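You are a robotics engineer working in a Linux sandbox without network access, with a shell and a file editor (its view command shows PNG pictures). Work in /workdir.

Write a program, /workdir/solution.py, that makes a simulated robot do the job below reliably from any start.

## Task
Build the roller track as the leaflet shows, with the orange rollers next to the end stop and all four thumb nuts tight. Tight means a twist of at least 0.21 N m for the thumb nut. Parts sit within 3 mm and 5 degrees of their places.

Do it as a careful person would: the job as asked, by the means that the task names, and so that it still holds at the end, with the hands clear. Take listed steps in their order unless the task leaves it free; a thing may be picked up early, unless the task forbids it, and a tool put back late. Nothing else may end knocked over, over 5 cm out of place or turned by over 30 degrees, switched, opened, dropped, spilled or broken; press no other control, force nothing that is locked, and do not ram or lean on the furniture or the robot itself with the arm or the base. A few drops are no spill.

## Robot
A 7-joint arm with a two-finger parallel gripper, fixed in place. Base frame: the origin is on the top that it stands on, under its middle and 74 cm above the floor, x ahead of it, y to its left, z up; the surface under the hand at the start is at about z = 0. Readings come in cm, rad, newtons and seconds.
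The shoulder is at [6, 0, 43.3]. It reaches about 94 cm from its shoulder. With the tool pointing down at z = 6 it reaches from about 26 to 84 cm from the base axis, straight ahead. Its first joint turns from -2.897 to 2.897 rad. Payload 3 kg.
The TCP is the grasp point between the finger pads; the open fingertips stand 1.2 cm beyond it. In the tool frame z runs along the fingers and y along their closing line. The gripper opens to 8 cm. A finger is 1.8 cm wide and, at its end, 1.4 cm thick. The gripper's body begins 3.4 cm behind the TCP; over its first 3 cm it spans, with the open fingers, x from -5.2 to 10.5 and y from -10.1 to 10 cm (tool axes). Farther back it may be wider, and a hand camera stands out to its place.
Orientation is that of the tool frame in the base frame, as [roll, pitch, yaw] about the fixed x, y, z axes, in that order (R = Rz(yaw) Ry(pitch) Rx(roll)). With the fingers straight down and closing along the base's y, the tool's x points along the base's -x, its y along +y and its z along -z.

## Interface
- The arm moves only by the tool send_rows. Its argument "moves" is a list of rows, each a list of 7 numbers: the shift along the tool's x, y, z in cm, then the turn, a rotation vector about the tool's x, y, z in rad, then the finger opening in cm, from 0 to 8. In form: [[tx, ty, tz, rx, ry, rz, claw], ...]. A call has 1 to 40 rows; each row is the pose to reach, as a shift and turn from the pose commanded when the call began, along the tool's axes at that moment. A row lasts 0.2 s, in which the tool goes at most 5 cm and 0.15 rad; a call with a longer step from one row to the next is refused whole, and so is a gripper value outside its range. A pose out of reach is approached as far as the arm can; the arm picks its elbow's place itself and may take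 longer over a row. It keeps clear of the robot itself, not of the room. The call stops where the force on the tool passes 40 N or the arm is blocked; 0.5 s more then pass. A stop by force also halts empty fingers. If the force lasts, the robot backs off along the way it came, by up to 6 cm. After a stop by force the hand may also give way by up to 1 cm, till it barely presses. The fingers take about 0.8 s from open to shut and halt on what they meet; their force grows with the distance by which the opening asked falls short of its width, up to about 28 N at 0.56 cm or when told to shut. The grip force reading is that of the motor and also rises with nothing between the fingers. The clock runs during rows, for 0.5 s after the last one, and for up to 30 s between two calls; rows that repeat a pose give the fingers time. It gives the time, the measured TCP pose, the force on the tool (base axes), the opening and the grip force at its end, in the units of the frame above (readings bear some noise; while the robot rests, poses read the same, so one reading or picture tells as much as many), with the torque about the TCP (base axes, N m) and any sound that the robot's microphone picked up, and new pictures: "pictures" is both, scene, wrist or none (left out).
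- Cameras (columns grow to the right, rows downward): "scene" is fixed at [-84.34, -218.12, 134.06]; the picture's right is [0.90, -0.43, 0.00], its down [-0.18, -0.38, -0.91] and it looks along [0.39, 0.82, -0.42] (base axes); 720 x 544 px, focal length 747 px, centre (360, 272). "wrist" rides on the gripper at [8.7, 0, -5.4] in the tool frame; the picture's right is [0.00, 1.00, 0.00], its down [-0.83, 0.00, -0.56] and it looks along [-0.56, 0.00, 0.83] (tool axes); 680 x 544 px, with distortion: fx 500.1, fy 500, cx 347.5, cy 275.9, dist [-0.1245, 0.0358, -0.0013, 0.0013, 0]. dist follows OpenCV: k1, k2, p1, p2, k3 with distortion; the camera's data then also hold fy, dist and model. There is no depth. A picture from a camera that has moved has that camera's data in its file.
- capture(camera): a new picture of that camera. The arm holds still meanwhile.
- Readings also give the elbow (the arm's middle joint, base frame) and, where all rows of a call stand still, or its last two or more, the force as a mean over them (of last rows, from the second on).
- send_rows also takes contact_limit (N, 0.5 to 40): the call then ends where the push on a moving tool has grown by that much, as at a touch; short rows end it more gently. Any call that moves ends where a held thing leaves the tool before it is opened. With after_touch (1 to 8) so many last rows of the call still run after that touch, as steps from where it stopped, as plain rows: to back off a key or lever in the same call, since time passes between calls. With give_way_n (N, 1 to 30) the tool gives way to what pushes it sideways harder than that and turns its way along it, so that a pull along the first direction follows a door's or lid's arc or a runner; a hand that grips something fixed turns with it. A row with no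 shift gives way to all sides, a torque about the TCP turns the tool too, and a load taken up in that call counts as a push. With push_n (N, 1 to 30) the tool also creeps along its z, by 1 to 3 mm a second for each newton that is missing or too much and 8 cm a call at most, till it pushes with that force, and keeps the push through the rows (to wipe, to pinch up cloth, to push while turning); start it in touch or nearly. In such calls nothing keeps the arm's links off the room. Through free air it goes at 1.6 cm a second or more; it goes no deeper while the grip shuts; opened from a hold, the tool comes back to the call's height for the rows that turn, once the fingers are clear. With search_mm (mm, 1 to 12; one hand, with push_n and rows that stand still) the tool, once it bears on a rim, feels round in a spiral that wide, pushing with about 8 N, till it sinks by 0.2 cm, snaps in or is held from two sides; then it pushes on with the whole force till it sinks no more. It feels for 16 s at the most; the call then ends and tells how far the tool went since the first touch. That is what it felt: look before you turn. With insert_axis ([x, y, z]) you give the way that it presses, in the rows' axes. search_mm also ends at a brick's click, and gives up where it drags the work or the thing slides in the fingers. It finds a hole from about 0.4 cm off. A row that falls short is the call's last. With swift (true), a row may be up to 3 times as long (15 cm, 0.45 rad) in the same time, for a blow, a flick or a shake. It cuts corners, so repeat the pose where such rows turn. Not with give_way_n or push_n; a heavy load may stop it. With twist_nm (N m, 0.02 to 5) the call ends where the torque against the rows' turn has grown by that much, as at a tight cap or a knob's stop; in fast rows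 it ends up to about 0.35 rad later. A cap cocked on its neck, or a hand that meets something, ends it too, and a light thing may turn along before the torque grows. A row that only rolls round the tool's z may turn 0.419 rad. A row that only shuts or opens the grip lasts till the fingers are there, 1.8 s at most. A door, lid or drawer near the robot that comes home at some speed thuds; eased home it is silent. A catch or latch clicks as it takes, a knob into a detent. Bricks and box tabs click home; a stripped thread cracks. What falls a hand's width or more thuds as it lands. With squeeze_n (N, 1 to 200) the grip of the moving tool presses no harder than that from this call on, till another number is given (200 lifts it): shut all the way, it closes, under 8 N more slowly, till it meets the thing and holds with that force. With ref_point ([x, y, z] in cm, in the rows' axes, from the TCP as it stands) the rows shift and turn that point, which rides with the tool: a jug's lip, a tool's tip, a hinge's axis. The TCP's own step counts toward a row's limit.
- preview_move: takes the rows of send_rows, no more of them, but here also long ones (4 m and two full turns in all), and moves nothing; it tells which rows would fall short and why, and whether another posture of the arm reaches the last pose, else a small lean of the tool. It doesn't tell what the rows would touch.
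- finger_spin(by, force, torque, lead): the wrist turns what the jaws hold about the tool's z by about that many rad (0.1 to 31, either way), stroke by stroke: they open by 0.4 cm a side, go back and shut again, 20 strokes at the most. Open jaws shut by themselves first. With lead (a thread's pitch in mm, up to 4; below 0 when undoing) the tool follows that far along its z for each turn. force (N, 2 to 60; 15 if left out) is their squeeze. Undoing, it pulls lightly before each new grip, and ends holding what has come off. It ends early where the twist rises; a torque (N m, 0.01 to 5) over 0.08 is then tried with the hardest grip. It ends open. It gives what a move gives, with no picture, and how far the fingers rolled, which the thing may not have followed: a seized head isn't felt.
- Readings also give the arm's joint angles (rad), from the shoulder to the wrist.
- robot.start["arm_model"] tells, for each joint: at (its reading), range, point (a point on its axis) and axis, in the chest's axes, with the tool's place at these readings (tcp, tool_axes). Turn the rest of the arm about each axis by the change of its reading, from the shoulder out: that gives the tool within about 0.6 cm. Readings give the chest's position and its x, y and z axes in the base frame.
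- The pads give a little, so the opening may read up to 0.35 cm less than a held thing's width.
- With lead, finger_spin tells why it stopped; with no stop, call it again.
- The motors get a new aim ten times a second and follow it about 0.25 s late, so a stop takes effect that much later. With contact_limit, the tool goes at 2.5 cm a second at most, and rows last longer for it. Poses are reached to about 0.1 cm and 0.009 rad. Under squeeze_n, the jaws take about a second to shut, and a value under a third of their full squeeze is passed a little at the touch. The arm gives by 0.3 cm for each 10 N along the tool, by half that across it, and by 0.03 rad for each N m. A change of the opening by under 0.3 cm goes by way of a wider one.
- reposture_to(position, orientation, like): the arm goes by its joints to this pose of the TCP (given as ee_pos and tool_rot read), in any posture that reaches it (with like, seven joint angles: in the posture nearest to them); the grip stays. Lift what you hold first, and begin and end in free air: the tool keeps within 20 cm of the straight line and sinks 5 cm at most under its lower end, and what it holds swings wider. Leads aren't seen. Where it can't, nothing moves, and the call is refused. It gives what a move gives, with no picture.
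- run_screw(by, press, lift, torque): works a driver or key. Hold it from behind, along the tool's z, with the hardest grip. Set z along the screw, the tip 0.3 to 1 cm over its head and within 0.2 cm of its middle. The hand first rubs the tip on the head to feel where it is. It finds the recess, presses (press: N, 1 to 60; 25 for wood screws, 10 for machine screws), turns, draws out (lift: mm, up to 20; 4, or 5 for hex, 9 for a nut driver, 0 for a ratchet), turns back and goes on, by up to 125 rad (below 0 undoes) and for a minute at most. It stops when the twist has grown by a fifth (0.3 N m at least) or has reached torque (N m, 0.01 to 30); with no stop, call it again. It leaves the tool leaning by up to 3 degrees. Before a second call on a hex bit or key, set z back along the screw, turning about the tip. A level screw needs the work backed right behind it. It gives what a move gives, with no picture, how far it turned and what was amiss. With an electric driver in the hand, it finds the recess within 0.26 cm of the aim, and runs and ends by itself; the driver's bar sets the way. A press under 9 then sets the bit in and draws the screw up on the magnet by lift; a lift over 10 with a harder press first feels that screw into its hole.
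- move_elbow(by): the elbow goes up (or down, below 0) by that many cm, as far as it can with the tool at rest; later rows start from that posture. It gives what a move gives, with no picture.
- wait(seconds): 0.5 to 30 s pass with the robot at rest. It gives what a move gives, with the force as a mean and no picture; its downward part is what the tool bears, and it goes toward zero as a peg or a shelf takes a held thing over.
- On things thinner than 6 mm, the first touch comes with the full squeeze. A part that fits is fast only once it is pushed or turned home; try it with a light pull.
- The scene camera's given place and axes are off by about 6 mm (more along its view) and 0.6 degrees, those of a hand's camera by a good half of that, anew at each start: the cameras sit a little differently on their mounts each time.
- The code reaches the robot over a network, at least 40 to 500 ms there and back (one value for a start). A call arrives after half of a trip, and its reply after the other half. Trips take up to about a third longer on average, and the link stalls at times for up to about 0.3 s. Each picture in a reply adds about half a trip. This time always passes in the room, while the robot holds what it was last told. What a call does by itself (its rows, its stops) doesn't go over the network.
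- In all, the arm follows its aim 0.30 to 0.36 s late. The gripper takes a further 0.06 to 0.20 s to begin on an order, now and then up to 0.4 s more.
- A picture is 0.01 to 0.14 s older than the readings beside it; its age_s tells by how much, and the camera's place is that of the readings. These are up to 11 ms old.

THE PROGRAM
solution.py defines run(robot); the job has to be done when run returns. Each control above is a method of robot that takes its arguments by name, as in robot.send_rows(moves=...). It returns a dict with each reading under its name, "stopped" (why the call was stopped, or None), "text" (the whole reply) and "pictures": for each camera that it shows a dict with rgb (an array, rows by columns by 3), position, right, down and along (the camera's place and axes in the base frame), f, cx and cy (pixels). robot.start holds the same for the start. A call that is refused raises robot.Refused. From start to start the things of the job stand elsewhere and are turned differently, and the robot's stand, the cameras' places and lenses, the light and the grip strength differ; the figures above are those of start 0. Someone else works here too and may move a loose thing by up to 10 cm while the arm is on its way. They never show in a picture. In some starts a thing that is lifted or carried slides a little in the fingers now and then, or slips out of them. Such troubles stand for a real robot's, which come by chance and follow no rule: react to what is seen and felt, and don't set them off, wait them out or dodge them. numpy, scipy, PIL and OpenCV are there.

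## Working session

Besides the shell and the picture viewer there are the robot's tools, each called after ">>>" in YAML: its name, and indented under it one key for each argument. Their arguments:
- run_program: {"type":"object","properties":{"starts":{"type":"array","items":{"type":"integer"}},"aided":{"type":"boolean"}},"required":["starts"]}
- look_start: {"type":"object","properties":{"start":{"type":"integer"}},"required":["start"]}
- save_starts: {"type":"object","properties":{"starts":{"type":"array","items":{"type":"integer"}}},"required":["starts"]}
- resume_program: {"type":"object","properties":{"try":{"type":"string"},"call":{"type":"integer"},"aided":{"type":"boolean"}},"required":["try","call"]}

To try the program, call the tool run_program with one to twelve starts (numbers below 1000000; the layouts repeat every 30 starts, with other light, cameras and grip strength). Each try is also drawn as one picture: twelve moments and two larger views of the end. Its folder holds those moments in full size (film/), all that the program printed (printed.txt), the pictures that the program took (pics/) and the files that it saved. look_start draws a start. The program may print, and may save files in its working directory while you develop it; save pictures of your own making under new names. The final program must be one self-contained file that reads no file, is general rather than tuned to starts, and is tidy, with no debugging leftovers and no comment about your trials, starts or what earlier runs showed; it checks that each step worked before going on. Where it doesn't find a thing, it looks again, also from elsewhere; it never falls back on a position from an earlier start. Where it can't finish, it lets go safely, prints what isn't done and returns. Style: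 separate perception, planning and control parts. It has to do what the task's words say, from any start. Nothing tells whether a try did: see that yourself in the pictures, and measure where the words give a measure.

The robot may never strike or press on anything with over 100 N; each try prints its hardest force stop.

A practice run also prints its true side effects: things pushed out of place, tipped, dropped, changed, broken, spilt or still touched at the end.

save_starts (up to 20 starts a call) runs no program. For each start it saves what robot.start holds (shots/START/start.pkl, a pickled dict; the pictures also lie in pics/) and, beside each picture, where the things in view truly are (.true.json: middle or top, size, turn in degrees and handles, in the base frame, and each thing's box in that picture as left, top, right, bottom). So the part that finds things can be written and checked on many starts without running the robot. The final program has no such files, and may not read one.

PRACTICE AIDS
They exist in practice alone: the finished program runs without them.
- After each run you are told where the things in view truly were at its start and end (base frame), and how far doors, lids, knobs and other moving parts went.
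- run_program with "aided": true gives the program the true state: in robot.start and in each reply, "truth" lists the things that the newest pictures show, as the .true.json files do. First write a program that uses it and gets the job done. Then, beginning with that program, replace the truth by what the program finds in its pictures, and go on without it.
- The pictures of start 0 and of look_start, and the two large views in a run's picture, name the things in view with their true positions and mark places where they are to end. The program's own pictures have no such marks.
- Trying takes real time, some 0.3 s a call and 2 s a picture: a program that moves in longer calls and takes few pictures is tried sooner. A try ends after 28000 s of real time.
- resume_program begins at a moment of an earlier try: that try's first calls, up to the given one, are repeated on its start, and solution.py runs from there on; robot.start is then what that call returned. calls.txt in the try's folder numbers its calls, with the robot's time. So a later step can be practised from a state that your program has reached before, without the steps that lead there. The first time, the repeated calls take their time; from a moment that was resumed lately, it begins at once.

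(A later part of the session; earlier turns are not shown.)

>>> run_program:
  starts: [350,351,352,353,354,355,356,357,358,359,364,363]

```text
start 350: the program ran to its end; ended at 1668 s after 916 calls; force stops 0; side effects: none; picture: runs/033_start350/film.png
truly, at the start (base frame, cm): steel roller middle [40.5, 44.7, 2.4], turned -90.0 degrees; steel roller middle [40.5, 35.9, 2.4], turned -90.0 degrees; steel roller middle [40.5, 31.4, 2.4], turned -90.0 degrees; steel roller middle [40.5, 27.1, 2.4], turned -90.0 degrees; steel roller middle [40.5, -29.3, 2.4], turned -90.0 degrees; steel roller middle [40.5, -38.1, 2.4], turned -90.0 degrees; steel roller middle [40.5, -42.5, 2.4], turned -90.0 degrees; brake roller middle [40.5, 40.2, 2.4], turned -90.0 degrees; brake roller middle [40.5, -33.8, 2.4], turned -90.0 degrees; red end stop middle [25.5, -34.6, 4.4], turned 0.0 degrees; yellow guide bar middle [20.3, 0.5, 0.9], turned -86.0 degrees; yellow guide bar middle [26.4, -4.7, 0.9], turned -87.0 degrees; thumb nut middle [45.0, 9.7, 0.8], turned 115.0 degrees; track leaflet middle [61.2, -6.5, 13.3], turned -92.0 degrees
truly, at the end (base frame, cm): steel roller middle [39.9, 13.2, 4.2], turned -90.0 degrees; steel roller middle [39.9, 4.1, 4.2], turned -90.0 degrees; steel roller middle [40.1, -5.2, 4.2], turned -90.0 degrees; steel roller middle [40.0, -9.7, 4.2], turned -90.0 degrees; steel roller middle [39.9, 17.9, 4.2], turned -90.0 degrees; steel roller middle [40.0, -0.5, 4.2], turned -90.0 degrees; steel roller middle [39.9, 8.7, 4.2], turned -90.0 degrees; brake roller middle [40.1, -14.3, 4.2], turned -90.0 degrees; brake roller middle [39.9, -18.9, 4.2], turned -90.0 degrees; red end stop middle [40.0,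 -22.2, 5.8], turned 90.0 degrees; yellow guide bar middle [48.7, -0.6, 5.9], turned -90.0 degrees; yellow guide bar middle [31.4, -0.6, 5.9], turned -90.0 degrees; thumb nut middle [48.7, 15.5, 7.6], turned 91.0 degrees; thumb nut middle [31.3, -16.7, 7.6], turned 20.0 degrees; thumb nut middle [48.7, -16.7, 7.6], turned -3.0 degrees; thumb nut middle [31.3, 15.5, 7.6], turned 96.0 degrees
built 16, t 1668, real 1937, cpu 136

start 351: the program ran to its end; ended at 1471 s after 837 calls; force stops 1, the hardest at 40 N; side effects: none; picture: runs/033_start351/film.png
truly, at the start (base frame, cm): steel roller middle [40.5, 44.7, 2.4], turned -90.0 degrees; steel roller middle [40.5, 35.9, 2.4], turned -90.0 degrees; steel roller middle [40.5, 31.3, 2.4], turned -90.0 degrees; steel roller middle [40.5, 27.1, 2.4], turned -90.0 degrees; steel roller middle [40.5, -29.3, 2.4], turned -90.0 degrees; steel roller middle [40.5, -38.1, 2.4], turned -90.0 degrees; steel roller middle [40.5, -42.5, 2.4], turned -90.0 degrees; brake roller middle [40.5, 40.1, 2.4], turned -90.0 degrees; brake roller middle [40.5, -33.9, 2.4], turned -90.0 degrees; yellow guide bar middle [18.5, 9.9, 0.9], turned -88.0 degrees; yellow guide bar middle [25.4, -4.2, 0.9], turned -86.0 degrees; thumb nut middle [14.0, 41.4, 0.8], turned 55.0 degrees; thumb nut middle [12.2, 29.8, 0.8], turned 68.0 degrees; thumb nut middle [35.6, 21.5, 0.8], turned -40.0 degrees; thumb nut middle [27.4, 25.3, 0.8], turned 93.0 degrees; track leaflet middle [62.1, -0.2, 13.3], turned -90.0 degrees
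truly, at the end (base frame, cm): steel roller middle [40.0, 17.9, 4.2], turned -90.0 degrees; steel roller middle [40.0, -5.1, 4.2], turned -90.0 degrees; steel roller middle [40.0, 4.1, 4.2], turned -90.0 degrees; steel roller middle [40.0, -0.5, 4.2], turned -90.0 degrees; steel roller middle [40.0, 13.2, 4.2], turned -90.0 degrees; steel roller middle [40.0, -9.8, 4.2], turned -90.0 degrees; steel roller middle [40.0, 8.7, 4.2], turned -90.0 degrees; brake roller middle [40.0, -19.0, 4.2], turned -90.0 degrees; brake roller middle [39.9, -14.3, 4.2], turned -90.0 degrees; red end stop middle [39.9, -22.3, 5.8], turned 90.0 degrees; yellow guide bar middle [48.7, -0.7, 5.9], turned -90.0 degrees; yellow guide bar middle [31.3, -0.6, 5.9], turned -90.0 degrees; thumb nut middle [48.7, 15.5, 7.6], turned 23.0 degrees; thumb nut middle [48.7, -16.7, 7.6], turned 9.0 degrees; thumb nut middle [31.3, 15.5, 7.6], turned -67.0 degrees; thumb nut middle [31.3, -16.7, 7.6], turned 66.0 degrees
built 16, t 1471, real 1724, cpu 95

start 352: the program ran to its end; ended at 1273 s after 719 calls; force stops 0; side effects: none; picture: runs/033_start352/film.png
truly, at the start (base frame, cm): steel roller middle [77.9, 20.6, 2.4], turned -135.0 degrees; steel roller middle [71.7, 14.4, 2.4], turned -135.0 degrees; steel roller middle [68.5, 11.2, 2.4], turned -135.0 degrees; steel roller middle [65.5, 8.2, 2.4], turned -135.0 degrees; steel roller middle [25.6, -31.7, 2.4], turned -135.0 degrees; steel roller middle [19.3, -37.9, 2.4], turned -135.0 degrees; steel roller middle [16.2, -41.0, 2.4], turned -135.0 degrees; brake roller middle [74.7, 17.4, 2.4], turned -135.0 degrees; brake roller middle [22.4, -34.9, 2.4], turned -135.0 degrees; red end stop middle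 [11.2, -24.8, 4.4], turned -45.0 degrees; yellow guide bar middle [27.3, 0.3, 0.9], turned -129.0 degrees; yellow guide bar middle [35.9, -4.5, 0.9], turned -136.0 degrees; thumb nut middle [54.8, 26.9, 0.8], turned -58.0 degrees; thumb nut middle [63.8, 26.5, 0.8], turned 50.0 degrees; thumb nut middle [46.8, 26.7, 0.8], turned -75.0 degrees; track leaflet middle [66.3, -21.5, 13.3], turned -134.0 degrees
truly, at the end (base frame, cm): steel roller middle [58.6, 2.0, 4.2], turned -135.0 degrees; steel roller middle [39.1, -17.6, 4.2], turned -135.0 degrees; steel roller middle [45.6, -11.1, 4.2], turned -135.0 degrees; steel roller middle [42.3, -14.3, 4.2], turned -135.0 degrees; steel roller middle [55.3, -1.2, 4.2], turned -135.0 degrees; steel roller middle [48.8, -7.8, 4.2], turned -135.0 degrees; steel roller middle [52.1, -4.5, 4.2], turned -135.0 degrees; brake roller middle [35.9, -20.8, 4.2], turned -135.0 degrees; red end stop middle [30.1, -26.3, 5.8], turned 45.0 degrees; yellow guide bar middle [51.6, -17.2, 5.9], turned -135.0 degrees; yellow guide bar middle [39.5, -4.9, 5.9], turned -135.0 degrees; thumb nut middle [50.8, 6.5, 7.6], turned -106.0 degrees; thumb nut middle [40.3, -28.6, 7.6], turned -3.0 degrees; thumb nut middle [28.0, -16.3, 7.6], turned -109.0 degrees; thumb nut middle [63.1, -5.8, 7.6], turned -160.0 degrees; track leaflet middle [67.6, -22.8, 13.3], turned -135.0 degrees
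built 16, t 1273, real 1580, cpu 70

start 353: the program ran to its end; ended at 1531 s after 777 calls; force stops 0; side effects: none; picture: runs/033_start353/film.png
truly, at the start (base frame, cm): steel roller middle [40.5, 69.7, 2.4], turned -90.0 degrees; steel roller middle [40.5, 60.9, 2.4], turned -90.0 degrees; steel roller middle [40.5, 56.3, 2.4], turned -90.0 degrees; steel roller middle [40.5, 52.1, 2.4], turned -90.0 degrees; steel roller middle [40.5, -4.3, 2.4], turned -90.0 degrees; steel roller middle [40.5, -13.1, 2.4], turned -90.0 degrees; steel roller middle [40.5, -17.5, 2.4], turned -90.0 degrees; brake roller middle [40.5, 65.1, 2.4], turned -90.0 degrees; brake roller middle [40.5, -8.9, 2.4], turned -90.0 degrees; red end stop middle [25.5, -9.6, 4.4], turned 0.0 degrees; yellow guide bar middle [18.4, 27.6, 0.9], turned -84.0 degrees; yellow guide bar middle [24.8, 22.8, 0.9], turned -91.0 degrees; thumb nut middle [24.6, 77.8, 0.8], turned 166.0 degrees; thumb nut middle [26.2, 66.1, 0.8], turned 124.0 degrees; thumb nut middle [16.2, 56.0, 0.8], turned 122.0 degrees; thumb nut middle [25.6, 46.9, 0.8], turned -15.0 degrees
truly, at the end (base frame, cm): steel roller middle [40.0, 38.3, 4.2], turned -90.0 degrees; steel roller middle [40.0, 29.1, 4.2], turned -90.0 degrees; steel roller middle [40.0, 19.9, 4.2], turned -90.0 degrees; steel roller middle [39.9, 24.5, 4.2], turned -90.0 degrees; steel roller middle [40.0, 42.9, 4.2], turned -90.0 degrees; steel roller middle [40.0, 15.2, 4.2], turned -90.0 degrees; steel roller middle [39.9, 33.7, 4.2], turned -90.0 degrees; brake roller middle [40.1, 6.0, 4.2], turned -90.0 degrees; brake roller middle [39.9, 10.7, 4.2], turned -90.0 degrees; red end stop middle [40.1, 2.7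, 5.8], turned -90.0 degrees; yellow guide bar middle [48.8, 24.3, 5.9], turned -90.0 degrees; yellow guide bar middle [31.3, 24.5, 5.9], turned -90.0 degrees; thumb nut middle [31.3, 8.3, 7.6], turned 147.0 degrees; thumb nut middle [48.7, 40.5, 7.6], turned 93.0 degrees; thumb nut middle [48.7, 8.3, 7.6], turned 82.0 degrees; thumb nut middle [31.3, 40.5, 7.6], turned -48.0 degrees
built 16, t 1531, real 1716, cpu 76

start 354: the program ran to its end; ended at 1403 s after 748 calls; force stops 0; side effects: none; picture: runs/033_start354/film.png
truly, at the start (base frame, cm): steel roller middle [40.5, 69.7, 2.4], turned -90.0 degrees; steel roller middle [40.5, 60.9, 2.4], turned -90.0 degrees; steel roller middle [40.5, 56.4, 2.4], turned -90.0 degrees; steel roller middle [40.5, 52.1, 2.4], turned -90.0 degrees; steel roller middle [40.5, -4.3, 2.4], turned -90.0 degrees; steel roller middle [40.5, -13.1, 2.4], turned -90.0 degrees; steel roller middle [40.5, -17.5, 2.4], turned -90.0 degrees; brake roller middle [40.5, 65.2, 2.4], turned -90.0 degrees; brake roller middle [40.5, -8.8, 2.4], turned -90.0 degrees; red end stop middle [25.5, -9.6, 4.4], turned 0.0 degrees; yellow guide bar middle [17.6, 25.0, 0.9], turned -89.0 degrees; yellow guide bar middle [27.9, 22.5, 0.9], turned -89.0 degrees; thumb nut middle [17.7, 66.1, 0.8], turned 158.0 degrees; thumb nut middle [16.3, 49.7, 0.8], turned 81.0 degrees; thumb nut middle [20.3, 57.0, 0.8], turned 173.0 degrees; thumb nut middle [35.0, 47.1, 0.8], turned 96.0 degrees
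truly, at the end (base frame, cm): steel roller middle [39.9, 38.3, 4.2], turned -90.0 degrees; steel roller middle [40.0, 29.1, 4.2], turned -90.0 degrees; steel roller middle [39.9, 24.5, 4.2], turned -90.0 degrees; steel roller middle [39.9, 19.9, 4.2], turned -90.0 degrees; steel roller middle [40.0, 42.9, 4.2], turned -90.0 degrees; steel roller middle [40.0, 15.3, 4.2], turned -90.0 degrees; steel roller middle [40.0, 33.7, 4.2], turned -90.0 degrees; brake roller middle [40.0, 10.7, 4.2], turned -90.0 degrees; brake roller middle [40.1, 6.0, 4.2], turned -90.0 degrees; red end stop middle [40.0, 2.7, 5.8], turned 90.0 degrees; yellow guide bar middle [48.6, 24.3, 5.9], turned -90.0 degrees; yellow guide bar middle [31.3, 24.3, 5.9], turned -90.0 degrees; thumb nut middle [48.7, 8.3, 7.6], turned 109.0 degrees; thumb nut middle [31.3, 40.5, 7.6], turned 28.0 degrees; thumb nut middle [48.7, 40.5, 7.6], turned 141.0 degrees; thumb nut middle [31.3, 8.3, 7.6], turned 56.0 degrees
built 16, t 1403, real 1616, cpu 74

start 355: the program ran to its end; ended at 1521 s after 788 calls; force stops 0; side effects: none; picture: runs/033_start355/film.png
truly, at the start (base frame, cm): steel roller middle [40.5, 59.7, 2.4], turned -90.0 degrees; steel roller middle [40.5, 50.9, 2.4], turned -90.0 degrees; steel roller middle [40.5, 46.3, 2.4], turned -90.0 degrees; steel roller middle [40.5, 42.1, 2.4], turned -90.0 degrees; steel roller middle [40.5, -14.3, 2.4], turned -90.0 degrees; steel roller middle [40.5, -23.1, 2.4], turned -90.0 degrees; steel roller middle [40.5, -27.5, 2.4], turned -90.0 degrees; brake roller middle [40.5, 55.1, 2.4], turned -90.0 degrees; brake roller middle [40.5, -18.9, 2.4], turned -90.0 degrees; red end stop middle [25.5, -19.6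, 4.4], turned 0.0 degrees; yellow guide bar middle [17.5, 17.6, 0.9], turned -94.0 degrees; yellow guide bar middle [24.4, 11.8, 0.9], turned -91.0 degrees; thumb nut middle [28.8, 38.0, 0.8], turned 119.0 degrees; track leaflet middle [61.0, 11.6, 13.3], turned -94.0 degrees
truly, at the end (base frame, cm): steel roller middle [40.0, 32.9, 4.2], turned -90.0 degrees; steel roller middle [40.0, 19.1, 4.2], turned -90.0 degrees; steel roller middle [39.9, 14.5, 4.2], turned -90.0 degrees; steel roller middle [40.0, 9.8, 4.2], turned -90.0 degrees; steel roller middle [40.0, 28.3, 4.2], turned -90.0 degrees; steel roller middle [40.1, 5.2, 4.2], turned -90.0 degrees; steel roller middle [40.0, 23.7, 4.2], turned -90.0 degrees; brake roller middle [40.0, -3.9, 4.2], turned -90.0 degrees; brake roller middle [40.0, 0.7, 4.2], turned -90.0 degrees; red end stop middle [39.8, -7.3, 6.6], turned 90.0 degrees; yellow guide bar middle [48.7, 14.4, 5.9], turned -90.0 degrees; yellow guide bar middle [31.2, 14.3, 5.9], turned -90.0 degrees; thumb nut middle [48.7, 30.5, 7.6], turned -35.0 degrees; thumb nut middle [48.7, -1.7, 7.6], turned 45.0 degrees; thumb nut middle [31.3, 30.5, 7.6], turned -22.0 degrees; thumb nut middle [31.3, -1.7, 7.6], turned 87.0 degrees
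built 16, t 1520, real 1790, cpu 95

start 356: the program ran to its end; ended at 1285 s after 710 calls; force stops 0; side effects: none; picture: runs/033_start356/film.png
truly, at the start (base frame, cm): steel roller middle [40.5, 49.7, 2.4], turned -90.0 degrees; steel roller middle [40.5, 40.9, 2.4], turned -90.0 degrees; steel roller middle [40.5, 36.3, 2.4], turned -90.0 degrees; steel roller middle [40.5, 32.1, 2.4], turned -90.0 degrees; steel roller middle [40.5, -24.3, 2.4], turned -90.0 degrees; steel roller middle [40.5, -33.1, 2.4], turned -90.0 degrees; steel roller middle [40.5, -37.5, 2.4], turned -90.0 degrees; brake roller middle [40.5, 45.1, 2.4], turned -90.0 degrees; brake roller middle [40.5, -28.9, 2.4], turned -90.0 degrees; red end stop middle [25.5, -29.6, 4.4], turned 0.0 degrees; yellow guide bar middle [18.7, 14.6, 0.9], turned -93.0 degrees; yellow guide bar middle [25.0, 4.1, 0.9], turned -94.0 degrees; thumb nut middle [37.1, 16.1, 0.8], turned -121.0 degrees
truly, at the end (base frame, cm): steel roller middle [40.0, 22.8, 4.2], turned -90.0 degrees; steel roller middle [40.0, -4.7, 4.2], turned -90.0 degrees; steel roller middle [40.0, 4.4, 4.2], turned -90.0 degrees; steel roller middle [40.1, -0.1, 4.2], turned -90.0 degrees; steel roller middle [40.0, 18.2, 4.2], turned -90.0 degrees; steel roller middle [39.9, 9.1, 4.2], turned -90.0 degrees; steel roller middle [40.0, 13.7, 4.2], turned -90.0 degrees; brake roller middle [40.1, -9.3, 4.2], turned -90.0 degrees; brake roller middle [39.9, -14.0, 4.2], turned -90.0 degrees; red end stop middle [40.1, -17.3, 5.8], turned -90.0 degrees; yellow guide bar middle [48.7, 4.5, 5.9], turned -90.0 degrees; yellow guide bar middle [31.3, 4.4, 5.9], turned -90.0 degrees; thumb nut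 middle [48.7, 20.5, 7.6], turned -150.0 degrees; thumb nut middle [48.7, -11.7, 7.6], turned 46.0 degrees; thumb nut middle [31.3, -11.7, 7.6], turned 68.0 degrees; thumb nut middle [31.3, 20.5, 7.6], turned -147.0 degrees
built 16, t 1285, real 1583, cpu 69

start 357: the program ran to its end; ended at 1445 s after 796 calls; force stops 0; side effects: none; picture: runs/033_start357/film.png
truly, at the start (base frame, cm): steel roller middle [40.5, 59.7, 2.4], turned -90.0 degrees; steel roller middle [40.5, 50.9, 2.4], turned -90.0 degrees; steel roller middle [40.5, 46.4, 2.4], turned -90.0 degrees; steel roller middle [40.5, 42.1, 2.4], turned -90.0 degrees; steel roller middle [40.5, -14.3, 2.4], turned -90.0 degrees; steel roller middle [40.5, -23.1, 2.4], turned -90.0 degrees; steel roller middle [40.5, -27.5, 2.4], turned -90.0 degrees; brake roller middle [40.5, 55.2, 2.4], turned -90.0 degrees; brake roller middle [40.5, -18.8, 2.4], turned -90.0 degrees; red end stop middle [25.5, -19.6, 4.4], turned 0.0 degrees; yellow guide bar middle [17.5, 20.6, 0.9], turned -89.0 degrees; yellow guide bar middle [24.6, 11.1, 0.9], turned -87.0 degrees; thumb nut middle [7.8, 57.6, 0.8], turned 123.0 degrees; thumb nut middle [8.5, 38.8, 0.8], turned 177.0 degrees; thumb nut middle [36.6, 25.2, 0.8], turned -179.0 degrees; track leaflet middle [59.8, 12.1, 13.3], turned -90.0 degrees
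truly, at the end (base frame, cm): steel roller middle [39.9, 32.9, 4.2], turned -90.0 degrees; steel roller middle [40.0, 19.0, 4.2], turned -90.0 degrees; steel roller middle [40.0, 14.5, 4.2], turned -90.0 degrees; steel roller middle [40.0, 9.9, 4.2], turned -90.0 degrees; steel roller middle [40.0, 28.3, 4.2], turned -90.0 degrees; steel roller middle [40.1, 5.2, 4.2], turned -90.0 degrees; steel roller middle [39.9, 23.6, 4.2], turned -90.0 degrees; brake roller middle [39.9, 0.7, 4.2], turned -90.0 degrees; brake roller middle [40.0, -4.0, 4.2], turned -90.0 degrees; red end stop middle [40.0, -7.3, 5.8], turned 90.0 degrees; yellow guide bar middle [48.7, 14.4, 5.9], turned -90.0 degrees; yellow guide bar middle [31.2, 14.4, 5.9], turned -90.0 degrees; thumb nut middle [48.7, -1.7, 7.6], turned 83.0 degrees; thumb nut middle [31.3, -1.7, 7.6], turned 94.0 degrees; thumb nut middle [48.7, 30.5, 7.6], turned 125.0 degrees; thumb nut middle [31.3, 30.5, 7.6], turned 146.0 degrees
built 16, t 1444, real 1712, cpu 93

start 358: the program ran to its end; ended at 3566 s after 1456 calls; force stops 0; side effects: none; picture: runs/033_start358/film.png
truly, at the start (base frame, cm): steel roller middle [40.5, 44.7, 2.4], turned -90.0 degrees; steel roller middle [40.5, 35.9, 2.4], turned -90.0 degrees; steel roller middle [40.5, 31.3, 2.4], turned -90.0 degrees; steel roller middle [40.5, 27.1, 2.4], turned -90.0 degrees; steel roller middle [40.5, -29.3, 2.4], turned -90.0 degrees; steel roller middle [40.5, -38.1, 2.4], turned -90.0 degrees; steel roller middle [40.5, -42.5, 2.4], turned -90.0 degrees; brake roller middle [40.5, 40.1, 2.4], turned -90.0 degrees; brake roller middle [40.5, -33.9, 2.4], turned -90.0 degrees; red end stop middle [25.5, -34.6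, 4.4], turned 0.0 degrees; yellow guide bar middle [17.2, -1.5, 0.9], turned -100.0 degrees; yellow guide bar middle [28.4, 6.1, 0.9], turned -88.0 degrees; thumb nut middle [24.0, 50.4, 0.8], turned -103.0 degrees; thumb nut middle [23.7, 36.5, 0.8], turned 101.0 degrees; thumb nut middle [44.7, 21.4, 0.8], turned -160.0 degrees
truly, at the end (base frame, cm): steel roller middle [40.0, 17.9, 4.2], turned -90.0 degrees; steel roller middle [39.9, -5.2, 4.2], turned -90.0 degrees; steel roller middle [40.0, 4.0, 4.2], turned -90.0 degrees; steel roller middle [40.0, -0.5, 4.2], turned -90.0 degrees; steel roller middle [39.9, 13.3, 4.2], turned -90.0 degrees; steel roller middle [40.1, -9.7, 4.2], turned -90.0 degrees; steel roller middle [40.0, 8.6, 4.2], turned -90.0 degrees; brake roller middle [40.0, -19.0, 4.2], turned -90.0 degrees; brake roller middle [40.0, -14.3, 4.2], turned -90.0 degrees; red end stop middle [40.1, -22.3, 5.8], turned 90.0 degrees; yellow guide bar middle [48.6, -0.7, 5.9], turned 90.0 degrees; yellow guide bar middle [28.4, 6.1, 0.9], turned -88.0 degrees; thumb nut middle [24.0, 50.4, 0.8], turned -103.0 degrees; thumb nut middle [23.7, 36.5, 0.8], turned 101.0 degrees; thumb nut middle [17.4, 27.6, 0.8], turned 70.0 degrees; thumb nut middle [25.9, 43.5, 0.8], turned -159.0 degrees
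Stopped, as the guide bar on the near rail could not be fitted. Not done: guide bar on the near rail, thumb nut on the l
built 11, t 3566, real 4210, cpu 1232

start 359: the program ran to its end; ended at 1536 s after 796 calls; force stops 0; side effects: none; picture: runs/033_start359/film.png
truly, at the start (base frame, cm): steel roller middle [40.5, 44.7, 2.4], turned -90.0 degrees; steel roller middle [40.5, 35.9, 2.4], turned -90.0 degrees; steel roller middle [40.5, 31.3, 2.4], turned -90.0 degrees; steel roller middle [40.5, 27.1, 2.4], turned -90.0 degrees; steel roller middle [40.5, -29.3, 2.4], turned -90.0 degrees; steel roller middle [40.5, -38.1, 2.4], turned -90.0 degrees; steel roller middle [40.5, -42.5, 2.4], turned -90.0 degrees; brake roller middle [40.5, 40.1, 2.4], turned -90.0 degrees; brake roller middle [40.5, -33.9, 2.4], turned -90.0 degrees; red end stop middle [25.5, -34.6, 4.4], turned 0.0 degrees; yellow guide bar middle [18.9, 6.8, 0.9], turned -88.0 degrees; yellow guide bar middle [25.1, -3.4, 0.9], turned -92.0 degrees; thumb nut middle [28.4, 25.8, 0.8], turned 125.0 degrees; thumb nut middle [36.2, 9.4, 0.8], turned -179.0 degrees
truly, at the end (base frame, cm): steel roller middle [40.0, 17.9, 4.2], turned -90.0 degrees; steel roller middle [40.0, -5.1, 4.2], turned -90.0 degrees; steel roller middle [40.0, 4.1, 4.2], turned -90.0 degrees; steel roller middle [40.0, -0.5, 4.2], turned -90.0 degrees; steel roller middle [40.0, 13.3, 4.2], turned -90.0 degrees; steel roller middle [40.0, -9.8, 4.2], turned -90.0 degrees; steel roller middle [40.1, 8.7, 4.2], turned -90.0 degrees; brake roller middle [40.0, -19.1, 4.2], turned -90.0 degrees; brake roller middle [40.1, -14.3, 4.2], turned -90.0 degrees; red end stop middle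 [39.9, -22.3, 5.8], turned -90.0 degrees; yellow guide bar middle [48.8, -0.5, 5.9], turned -90.0 degrees; yellow guide bar middle [31.3, -0.6, 5.9], turned -90.0 degrees; thumb nut middle [48.7, 15.5, 7.6], turned -123.0 degrees; thumb nut middle [48.7, -16.7, 7.6], turned 9.0 degrees; thumb nut middle [31.3, -16.7, 7.6], turned 87.0 degrees; thumb nut middle [31.3, 15.5, 7.6], turned 166.0 degrees
built 16, t 1536, real 1795, cpu 85

start 364: the program ran to its end; ended at 1661 s after 943 calls; force stops 0; side effects: none; picture: runs/033_start364/film.png
truly, at the start (base frame, cm): steel roller middle [40.5, 44.7, 2.4], turned -90.0 degrees; steel roller middle [40.5, 35.9, 2.4], turned -90.0 degrees; steel roller middle [40.5, 31.4, 2.4], turned -90.0 degrees; steel roller middle [40.5, 27.1, 2.4], turned -90.0 degrees; steel roller middle [40.5, -29.3, 2.4], turned -90.0 degrees; steel roller middle [40.5, -38.1, 2.4], turned -90.0 degrees; steel roller middle [40.5, -42.5, 2.4], turned -90.0 degrees; brake roller middle [40.5, 40.2, 2.4], turned -90.0 degrees; brake roller middle [40.5, -33.8, 2.4], turned -90.0 degrees; red end stop middle [25.5, -34.6, 4.4], turned 0.0 degrees; yellow guide bar middle [19.8, -13.3, 0.9], turned -95.0 degrees; yellow guide bar middle [28.5, 5.3, 0.9], turned -89.0 degrees; thumb nut middle [36.1, 51.5, 0.8], turned -114.0 degrees; thumb nut middle [27.2, 39.9, 0.8], turned 112.0 degrees; thumb nut middle [37.5, 20.7, 0.8], turned 128.0 degrees; track leaflet middle [59.9, -3.9, 13.3], turned -90.0 degrees
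truly, at the end (base frame, cm): steel roller middle [40.0, 17.8, 4.2], turned -90.0 degrees; steel roller middle [39.9, 4.1, 4.2], turned -90.0 degrees; steel roller middle [39.9, -0.5, 4.2], turned -90.0 degrees; steel roller middle [40.0, -5.1, 4.2], turned -90.0 degrees; steel roller middle [40.0, 13.3, 4.2], turned -90.0 degrees; steel roller middle [39.9, -9.8, 4.2], turned -90.0 degrees; steel roller middle [39.9, 8.7, 4.2], turned -90.0 degrees; brake roller middle [40.0, -19.0, 4.2], turned -90.0 degrees; brake roller middle [39.9, -14.3, 4.2], turned -90.0 degrees; red end stop middle [40.0, -22.2, 5.8], turned -90.0 degrees; yellow guide bar middle [48.6, -0.5, 5.9], turned -90.0 degrees; yellow guide bar middle [31.4, -0.7, 5.9], turned -90.0 degrees; thumb nut middle [31.3, 15.5, 7.6], turned -165.0 degrees; thumb nut middle [48.7, -16.7, 7.6], turned 76.0 degrees; thumb nut middle [31.3, -16.7, 7.6], turned 111.0 degrees; thumb nut middle [48.7, 15.5, 7.6], turned 61.0 degrees
built 16, t 1660, real 1915, cpu 97

start 363: the program ran to its end; ended at 2585 s after 1067 calls; force stops 0; side effects: none; picture: runs/033_start363/film.png
truly, at the start (base frame, cm): steel roller middle [40.5, 34.7, 2.4], turned -90.0 degrees; steel roller middle [40.5, 25.9, 2.4], turned -90.0 degrees; steel roller middle [40.5, 21.4, 2.4], turned -90.0 degrees; steel roller middle [40.5, 17.1, 2.4], turned -90.0 degrees; steel roller middle [40.5, -39.3, 2.4], turned -90.0 degrees; steel roller middle [40.5, -48.1, 2.4], turned -90.0 degrees; steel roller middle [40.5, -52.5, 2.4], turned -90.0 degrees; brake roller middle [40.5, 30.2, 2.4], turned -90.0 degrees; brake roller middle [40.5, -43.8, 2.4], turned -90.0 degrees; red end stop middle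 [25.5, -44.6, 4.4], turned 0.0 degrees; yellow guide bar middle [17.2, -16.0, 0.9], turned -82.0 degrees; yellow guide bar middle [28.0, -8.7, 0.9], turned 89.0 degrees; thumb nut middle [20.6, 34.2, 0.8], turned 102.0 degrees; thumb nut middle [20.1, 16.9, 0.8], turned 79.0 degrees; thumb nut middle [17.2, 11.3, 0.8], turned 65.0 degrees; thumb nut middle [28.0, 15.8, 0.8], turned 81.0 degrees
truly, at the end (base frame, cm): steel roller middle [39.9, 7.9, 4.2], turned -90.0 degrees; steel roller middle [40.1, -6.0, 4.2], turned -90.0 degrees; steel roller middle [40.0, -15.2, 4.2], turned -90.0 degrees; steel roller middle [39.9, -10.5, 4.2], turned -90.0 degrees; steel roller middle [39.9, 3.3, 4.2], turned -90.0 degrees; steel roller middle [40.0, -19.7, 4.2], turned -90.0 degrees; steel roller middle [39.9, -1.3, 4.2], turned -90.0 degrees; brake roller middle [39.9, -28.9, 4.2], turned -90.0 degrees; brake roller middle [40.0, -24.3, 4.2], turned -90.0 degrees; red end stop middle [39.9, -32.3, 5.8], turned 90.0 degrees; yellow guide bar middle [48.7, -10.5, 5.9], turned -90.0 degrees; yellow guide bar middle [31.3, -10.7, 5.9], turned 90.0 degrees; thumb nut middle [48.7, 5.5, 7.6], turned 66.0 degrees; thumb nut middle [31.3, 5.5, 7.6], turned 41.0 degrees; thumb nut middle [48.7, -26.7, 7.6], turned 23.0 degrees
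Stopped, as the thumb nut on the right near stud could not be fitted. Not done: thumb nut on the right near stud.
built 15, t 2585, real 4033, cpu 1555
```

```bash
cd /workdir; awk '/ADVANCE end stop/{f=1} /ADVANCE guide/{f=0} f' runs/033_start355/trace.txt | cut -c1-190 | head -50; grep -E "INSPECT|end stop" runs/033_start355/trace.txt | tail -4 | cut -c1-200; echo; grep -E "add (guide|thumb)|drag|PRINT|take (guide|thumb)" runs/033_start358/trace.txt | grep -v survey | cut -c1-150 | head -16; echo;  grep -E "add (guide|thumb|head|edge|slant)|drag|PRINT|take (guide|thumb|head)" runs/033_start363/trace.txt | grep -v survey | cut -c1-150 | head -40; wc -l /tmp/s2.txt; grep -E "FAIL|!" /tmp/s2.txt | cut -c1-160; pgrep -f stress.py
```

```text
[ 443 c247] ADVANCE end stop in its slot
[ 443 c247]  take end sto [-14.49, -34.03, 4.31] y-1.57 s0.91 grip [1.5, 0.0, -1.1, 0.0, 0.0, 0.0] 2.6 -> end stop in its slot
[ 452 c253]   again True p63 d [0.21, -0.05, 0.0, -0.0, 0.0] s0.92 
[ 454 c254]   creep False left [0.03, 0.08, -0.04] F [-0.2, 0.9, 0.3] T [-0.01, -0.04, 0.04]
[ 459 c256]   creep False left [-0.03, 0.04, -0.02] F [-0.5, 0.2, -0.6] T [0.01, -0.01, -0.02]
[ 461 c257]   grip True 0.56 44.9 [-14.51, -35.8, 5.44]
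[ 465 c261]   held p64 d [-0.35, 0.0, -0.432, -0.062] 
[ 473 c265]   held p65 d [0.0, 0.0, 0.0, 0.0] 
[ 482 c267]   creep True left [0.06, 0.0, -2.1] F [-0.1, -0.1, -0.2] T [-0.02, -0.01, 0.0]
[ 482 c268]   held p66 d [0.0, 0.0, 0.0, 0.0] 
[ 485 c270]   held p67 d [0.0, 0.0, 0.0, 0.0] 
[ 494 c272]   creep True left [0.02, 0.04, -2.0] F [0.0, -0.8, -0.2] T [0.01, 0.04, 0.0]
[ 494 c273]   held p68 d [0.0, 0.0, 0.0, 0.0] 
[ 497 c275]   held p69 d [0.0, 0.0, 0.0, 0.0] 
[ 505 c277]   creep True left [0.28, -0.08, -3.09] F [0.0, 0.2, 1.4] T [0.04, -0.1, 0.02]
[ 505 c278]   held p70 d [0.0, 0.0, 0.0, 0.0] 
[ 507 c280]   held p71 d [0.0, 0.0, 0.0, 0.0] 
[ 518 c283]   creep True left [0.07, -0.01, -1.92] F [0.2, 1.2, 0.1] T [0.07, 0.03, 0.04]
[ 518 c284]   held p72 d [0.0, 0.0, 0.0, 0.0] 
[ 520 c286]   held p73 d [0.0, 0.0, 0.0, 0.0] 
[ 530 c288]   creep True left [-0.04, 0.15, -2.0] F [-0.1, -3.5, -0.2] T [-0.09, 0.09, -0.03]
[ 530 c289]   held p74 d [0.0, 0.0, 0.0, 0.0] 
[ 533 c291]   held p75 d [0.0, 0.0, 0.0, 0.0] 
[ 542 c293]   creep True left [0.02, -0.12, -1.99] F [-0.9, 1.1, -0.2] T [0.06, 0.06, 0.02]
[ 542 c294]   held p76 d [0.0, 0.0, 0.0, 0.0] 
[ 545 c296]   held p77 d [-0.183, 0.0, -0.587, -0.011] 
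[ 553 c298]   creep True left [0.24, 0.03, -2.81] F [0.8, -0.5, -0.2] T [0.01, -0.12, -0.03]
[ 553 c299]   held p78 d [0.0, 0.0, 0.0, 0.0] 
[ 556 c301]   held p79 d [0.0, 0.0, 0.0, 0.0] 
[ 566 c305]   creep True left [0.24, 0.0, -2.87] F [0.4, 0.0, 0.5] T [0.01, -0.14, -0.03]
[ 566 c306]   held p80 d [0.0, 0.0, 0.0, 0.0] 
[ 569 c307]   !! insert Trouble the end stop does not go onto its seat
[ 569 c307] PRINT Trouble with the end stop in its slot: the end stop does not go onto its seat.
[ 569 c307]  PUT BACK
[ 570 c308]   steer -ss- [-1.0, 0.3, 0.6, 2.7, -0.8, 0.3, -2.8] [-0.7, 0.4, -0.2, 2.7, -2.4, -0.1, -3.2]
[ 570 c309]   REFUSED reposture_to it found no way there; nothing moved [-1.01, 0.34, 0.63, 2.7, -0.8, 0.31, -2.77] [-0.05, 0.37, -0.81, 2.73, -2.05, -0.23, -3.3]
[ 577 c314]   held p81 d [0.67, 0.0, 1.376, 0.093] 
[ 588 c317]   creep True left [-0.08, -0.0, -0.7] F [0.3, 0.3, 0.9] T [0.11, 0.01, -0.03]
[ 588 c318]   held p82 d [0.0, 0.0, 0.0, 0.0] 
[ 588 c318]   let go at [-14.43, -34.24, 4.7]
[ 591 c320] search ['end stop'] [-14.43, -34.42, 10.63]
[ 591 c320]   steer -ss- [-0.6, 0.4, -0.3, 2.6, -2.5, -0.2, -3.2] [-0.5, -0.2, -0.0, 2.6, -0.3, 1.2, -0.3]
[ 605 c329]   add end sto [-14.47, -34.47, 4.32] y-1.57 s1.00 
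[ 605 c329] ADVANCE end stop in its slot
[ 605 c329]  take end sto [-14.47, -34.47, 4.32] y-1.57 s1.00 grip [1.5, 0.0, -1.1, 0.0, 0.0, 0.0] 2.6 -> end stop in its slot
[ 605 c329]   steer -ss- [-0.4, -0.3, 0.1, 2.7, -0.2, 1.2, -0.2] [-0.6, 0.4, -0.4, 2.5, -2.5, -0.3, -0.0]
[ 617 c333]   again True p86 d [0.12, -0.03, -0.0, 0.0, -0.0] s0.97 
[ 619 c334]   creep False left [-0.03, -0.05, 0.02] F [0.2, -0.4, -0.3] T [-0.01, 0.0, 0.02]
[ 624 c336]   creep False left [0.01, -0.0, -0.02] F [0.1, 0.1, 1.1] T [-0.03, -0.01, -0.02]
[ 627 c337]   grip True 0.58 45.4 [-14.51, -36.09, 5.44]
[ 676 c368]   confirm end stop in its slot True p95 [([0.18, 0.06, 0.71, 0.0, 0.1, 0.0], 0.99), ([0.05, 0.02, 0.1, -0.0, 0.02, 0.0], 0.99)] 
[ 676 c368] INSPECT []
[1520 c788]   confirm end stop in its slot True p135 [([0.15, 0.05, 0.71, 0.0, 0.09, 0.0], 0.99), ([0.23, 0.03, 0.49, -0.0, 0.01, 0.0], 0.99), ([0.19, 0.02, 0.07, -0.0, 0.0, 0.0], 0.99)] 
[1520 c788] INSPECT []

[  82 c39]   add guide b [-22.84, -0.93, 0.84] y1.39 s0.99 
[  82 c39]   add guide b [-11.59, 6.68, 0.87] y-1.54 s0.98 
[  82 c39]   add thumb n [-22.57, 28.18, 0.77] y0.00 s0.99 
[  82 c39]   add thumb n [4.7, 22.0, 0.76] y0.00 s0.99 
[  82 c39]   add thumb n [-16.26, 37.15, 0.78] y0.00 s0.98 
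[  82 c39]   add thumb n [-16.05, 50.98, 0.76] y0.00 s0.97 
[  82 c39]  take thumb n [4.7, 22.0, 0.76] y0.00 s0.99 grip [0.0, 0.0, -1.1, -0.0, 0.0, -3.14] 3.5 -> parking place
[ 159 c69]   add thumb n [-14.1, 44.05, 0.75] y0.00 s0.99 
[ 252 c109] PRINT Trouble with the steel roller in notch 2: the steel roller slipped out of the fingers.
[ 701 c342]  drag guide b [-22.84, -0.93, 0.84] y1.39 s0.99 [-25.96, -18.07, 3.12] [0.0, -6.0, 0.0]
[ 719 c350] PRINT Trouble with the guide bar on the far rail: the arm does not reach a pose.
[ 721 c351]  drag guide b [-22.84, -0.93, 0.84] y1.39 s0.99 [-25.96, -18.07, 3.12] [0.0, -6.0, 0.0]
[ 761 c370]   add guide b [-22.73, -5.27, 0.84] y1.40 s0.99 
[ 761 c370]  take guide b [-22.73, -5.27, 0.84] y1.40 s0.99 grip [-13.0, 0.0, -1.25, -0.0, 0.2, -3.13] 4.2 -> guide bar on the far rail
[ 840 c405]   add guide b [8.7, 0.0, 5.9] y-1.57 s1.00 
[ 844 c408]  drag guide b [-11.59, 6.68, 0.87] y-1.54 s0.98 [-11.21, -4.32, 2.97] [0.0, 6.0, 0.0]

[  76 c38]   add guide b [-22.8, -5.41, 0.84] y-1.44 s0.97 
[  76 c38]   add guide b [-12.02, 1.89, 0.91] y1.55 s0.97 
[  76 c38]   add thumb n [-19.87, 27.46, 0.75] y0.00 s0.99 
[  76 c38]   add thumb n [-22.81, 21.86, 0.75] y0.00 s0.99 
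[  76 c38]   add thumb n [-12.03, 26.4, 0.77] y0.00 s0.92 
[  76 c38]   add thumb n [-19.37, 44.79, 0.76] y0.00 s0.89 
[ 165 c71] PRINT Trouble with the steel roller in notch 2: the steel roller slipped out of the fingers.
[ 612 c328]  take guide b [-22.8, -5.41, 0.84] y-1.44 s0.97 grip [11.5, -0.0, -0.7, 0.0, 0.0, 0.0] 4.2 -> guide bar on the far rail
[ 653 c349]   add guide b [8.7, 0.0, 5.9] y-1.57 s1.00 
[ 658 c352]  drag guide b [-12.02, 1.89, 0.91] y1.55 s0.97 [-12.02, 1.89, 3.01] [-2.0, 0.0, 0.0]
[ 703 c378]   add guide b [-13.92, 1.83, 0.87] y1.52 s1.00 
[ 703 c378]  take guide b [-13.92, 1.83, 0.87] y1.52 s1.00 grip [-10.0, 0.0, -1.25, 0.0, -0.11, -3.14] 3.0 -> guide bar on the near rail
[ 747 c400]   add guide b [-8.7, 0.0, 5.9] y1.57 s1.00 
[ 752 c403]  take thumb n [-19.37, 44.79, 0.76] y0.00 s0.89 grip [0.0, 0.0, -0.7, 0.0, -0.0, 1.57] 5.0 -> thumb nut on the left far stud
[ 795 c425]   add thumb n [8.7, 16.1, 7.6] y-1.57 s1.00 
[ 923 c483]  take thumb n [-12.03, 26.4, 0.77] y0.00 s0.92 grip [0.0, 0.0, -0.7, 0.0, -0.0, 0.26] 5.0 -> thumb nut on the right far stud
[ 968 c507]   add thumb n [8.7, -16.1, 7.6] y-0.52 s1.00 
[1105 c572]  take thumb n [-19.87, 27.46, 0.75] y0.00 s0.99 grip [0.0, 0.0, -0.7, 0.0, 0.0, 0.0] 5.0 -> thumb nut on the left near stud
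[1146 c594]   add thumb n [-8.7, 16.1, 7.6] y0.00 s1.00 
[1295 c665]  take thumb n [-22.81, 21.86, 0.75] y0.00 s0.99 grip [0.44, -0.12, -1.0, -0.99, 0.13, 2.72] 5.0 -> parking place
[1317 c675] PRINT Trouble with the thumb nut on the right near stud: the thumb nut is not where it was.
[1329 c684]   add thumb n [-27.78, 17.67, 0.75] y0.00 s0.93 
[1329 c684] PRINT Trouble with the thumb nut on the right near stud: the hand cannot get at the thumb nut.
[1423 c707]   add head nu [-28.22, 17.38, 0.75] y0.00 s0.96 
[1423 c707] PRINT Trouble with the thumb nut on the right near stud: the hand cannot get at the thumb nut.
[1508 c729]   add slant n [-27.96, 17.17, 0.3] y2.11 s0.89 
[1508 c729] PRINT Trouble with the thumb nut on the right near stud: the hand cannot get at the thumb nut.
[1750 c815]   add thumb n [-28.0, 17.28, 0.75] y0.00 s0.98 
[1750 c815] PRINT Trouble with the thumb nut on the right near stud: the hand cannot get at the thumb nut.
[1845 c838]   add head nu [-28.12, 17.44, 0.75] y0.00 s0.92 
[1845 c838] PRINT Trouble with the thumb nut on the right near stud: the hand cannot get at the thumb nut.
[1929 c859]   add slant n [-27.89, 17.4, 1.1] y1.58 s0.87 
[1929 c859] PRINT Trouble with the thumb nut on the right near stud: the hand cannot get at the thumb nut.
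[2169 c940]   add head nu [-28.21, 17.45, 0.75] y0.00 s0.92 
[2169 c940] PRINT Trouble with the thumb nut on the right near stud: the hand cannot get at the thumb nut.
[2255 c963]   add thumb n [-28.09, 17.58, 0.75] y0.00 s0.91 
[2255 c963] PRINT Trouble with the thumb nut on the right near stud: the hand cannot get at the thumb nut.
[2492 c1045]   add thumb n [-27.99, 17.28, 0.75] y0.00 s0.96 
[2492 c1045] PRINT Trouble with the thumb nut on the right near stud: the hand cannot get at the thumb nut.
[2585 c1067]   add slant n [-27.85, 17.32, 1.1] y1.55 s0.86 
300 /tmp/s2.txt
277 7 base y 10 tP g g t t t FAIL thumb nut on the right near stud[[-34.1, 25.3]] 41s
282 12 base y -15 g Dg(-1.0,0) Dg(-1.0,0) Dg(-1.0,0) Dg(1.0,0) Dg(-1.0,0) Dg(1.0,0) Dg(-1.0,0) Dg(1.0,0) FAIL guide bar on the near rail[[-25.4, -6.1]] t t t tP
337 7 base y 11 tP g Dg(0.0,3) g t t t FAIL thumb nut on the right near stud[[-29.3, 27.4]] 63s
367 7 base y 11 tP g Dg(0.0,3) g t t t FAIL thumb nut on the right near stud[[-29.9, 27.9]] 53s
```

```bash
cd /workdir; ls; wc -l src/*.py; ls dev
```

```text
dev
pics
runs
shots
solution.py
src
start0
trace.txt
   169 src/00_head.py
   238 src/10_parts.py
   263 src/20_view.py
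   229 src/25_find.py
   130 src/28_bench.py
    96 src/30_kin.py
   157 src/35_route.py
   366 src/40_plan.py
   188 src/50_arm.py
   168 src/55_scout.py
   339 src/60_job.py
  2343 total
cam.py
data.py
drop.py
drop2.py
drops.py
ed.py
exp_kin.py
f1.py
f2.py
heldset.py
kin.py
layouts.pkl
layouts.py
lib0.py
lib1.py
lib2.py
meas.py
mk.sh
mont.py
moves.py
plantest.py
replay.py
slips.py
stress.py
stuck.py
survey_run.py
tight.py
tr.sh
tw.py
wayout.py
wrap.py
```

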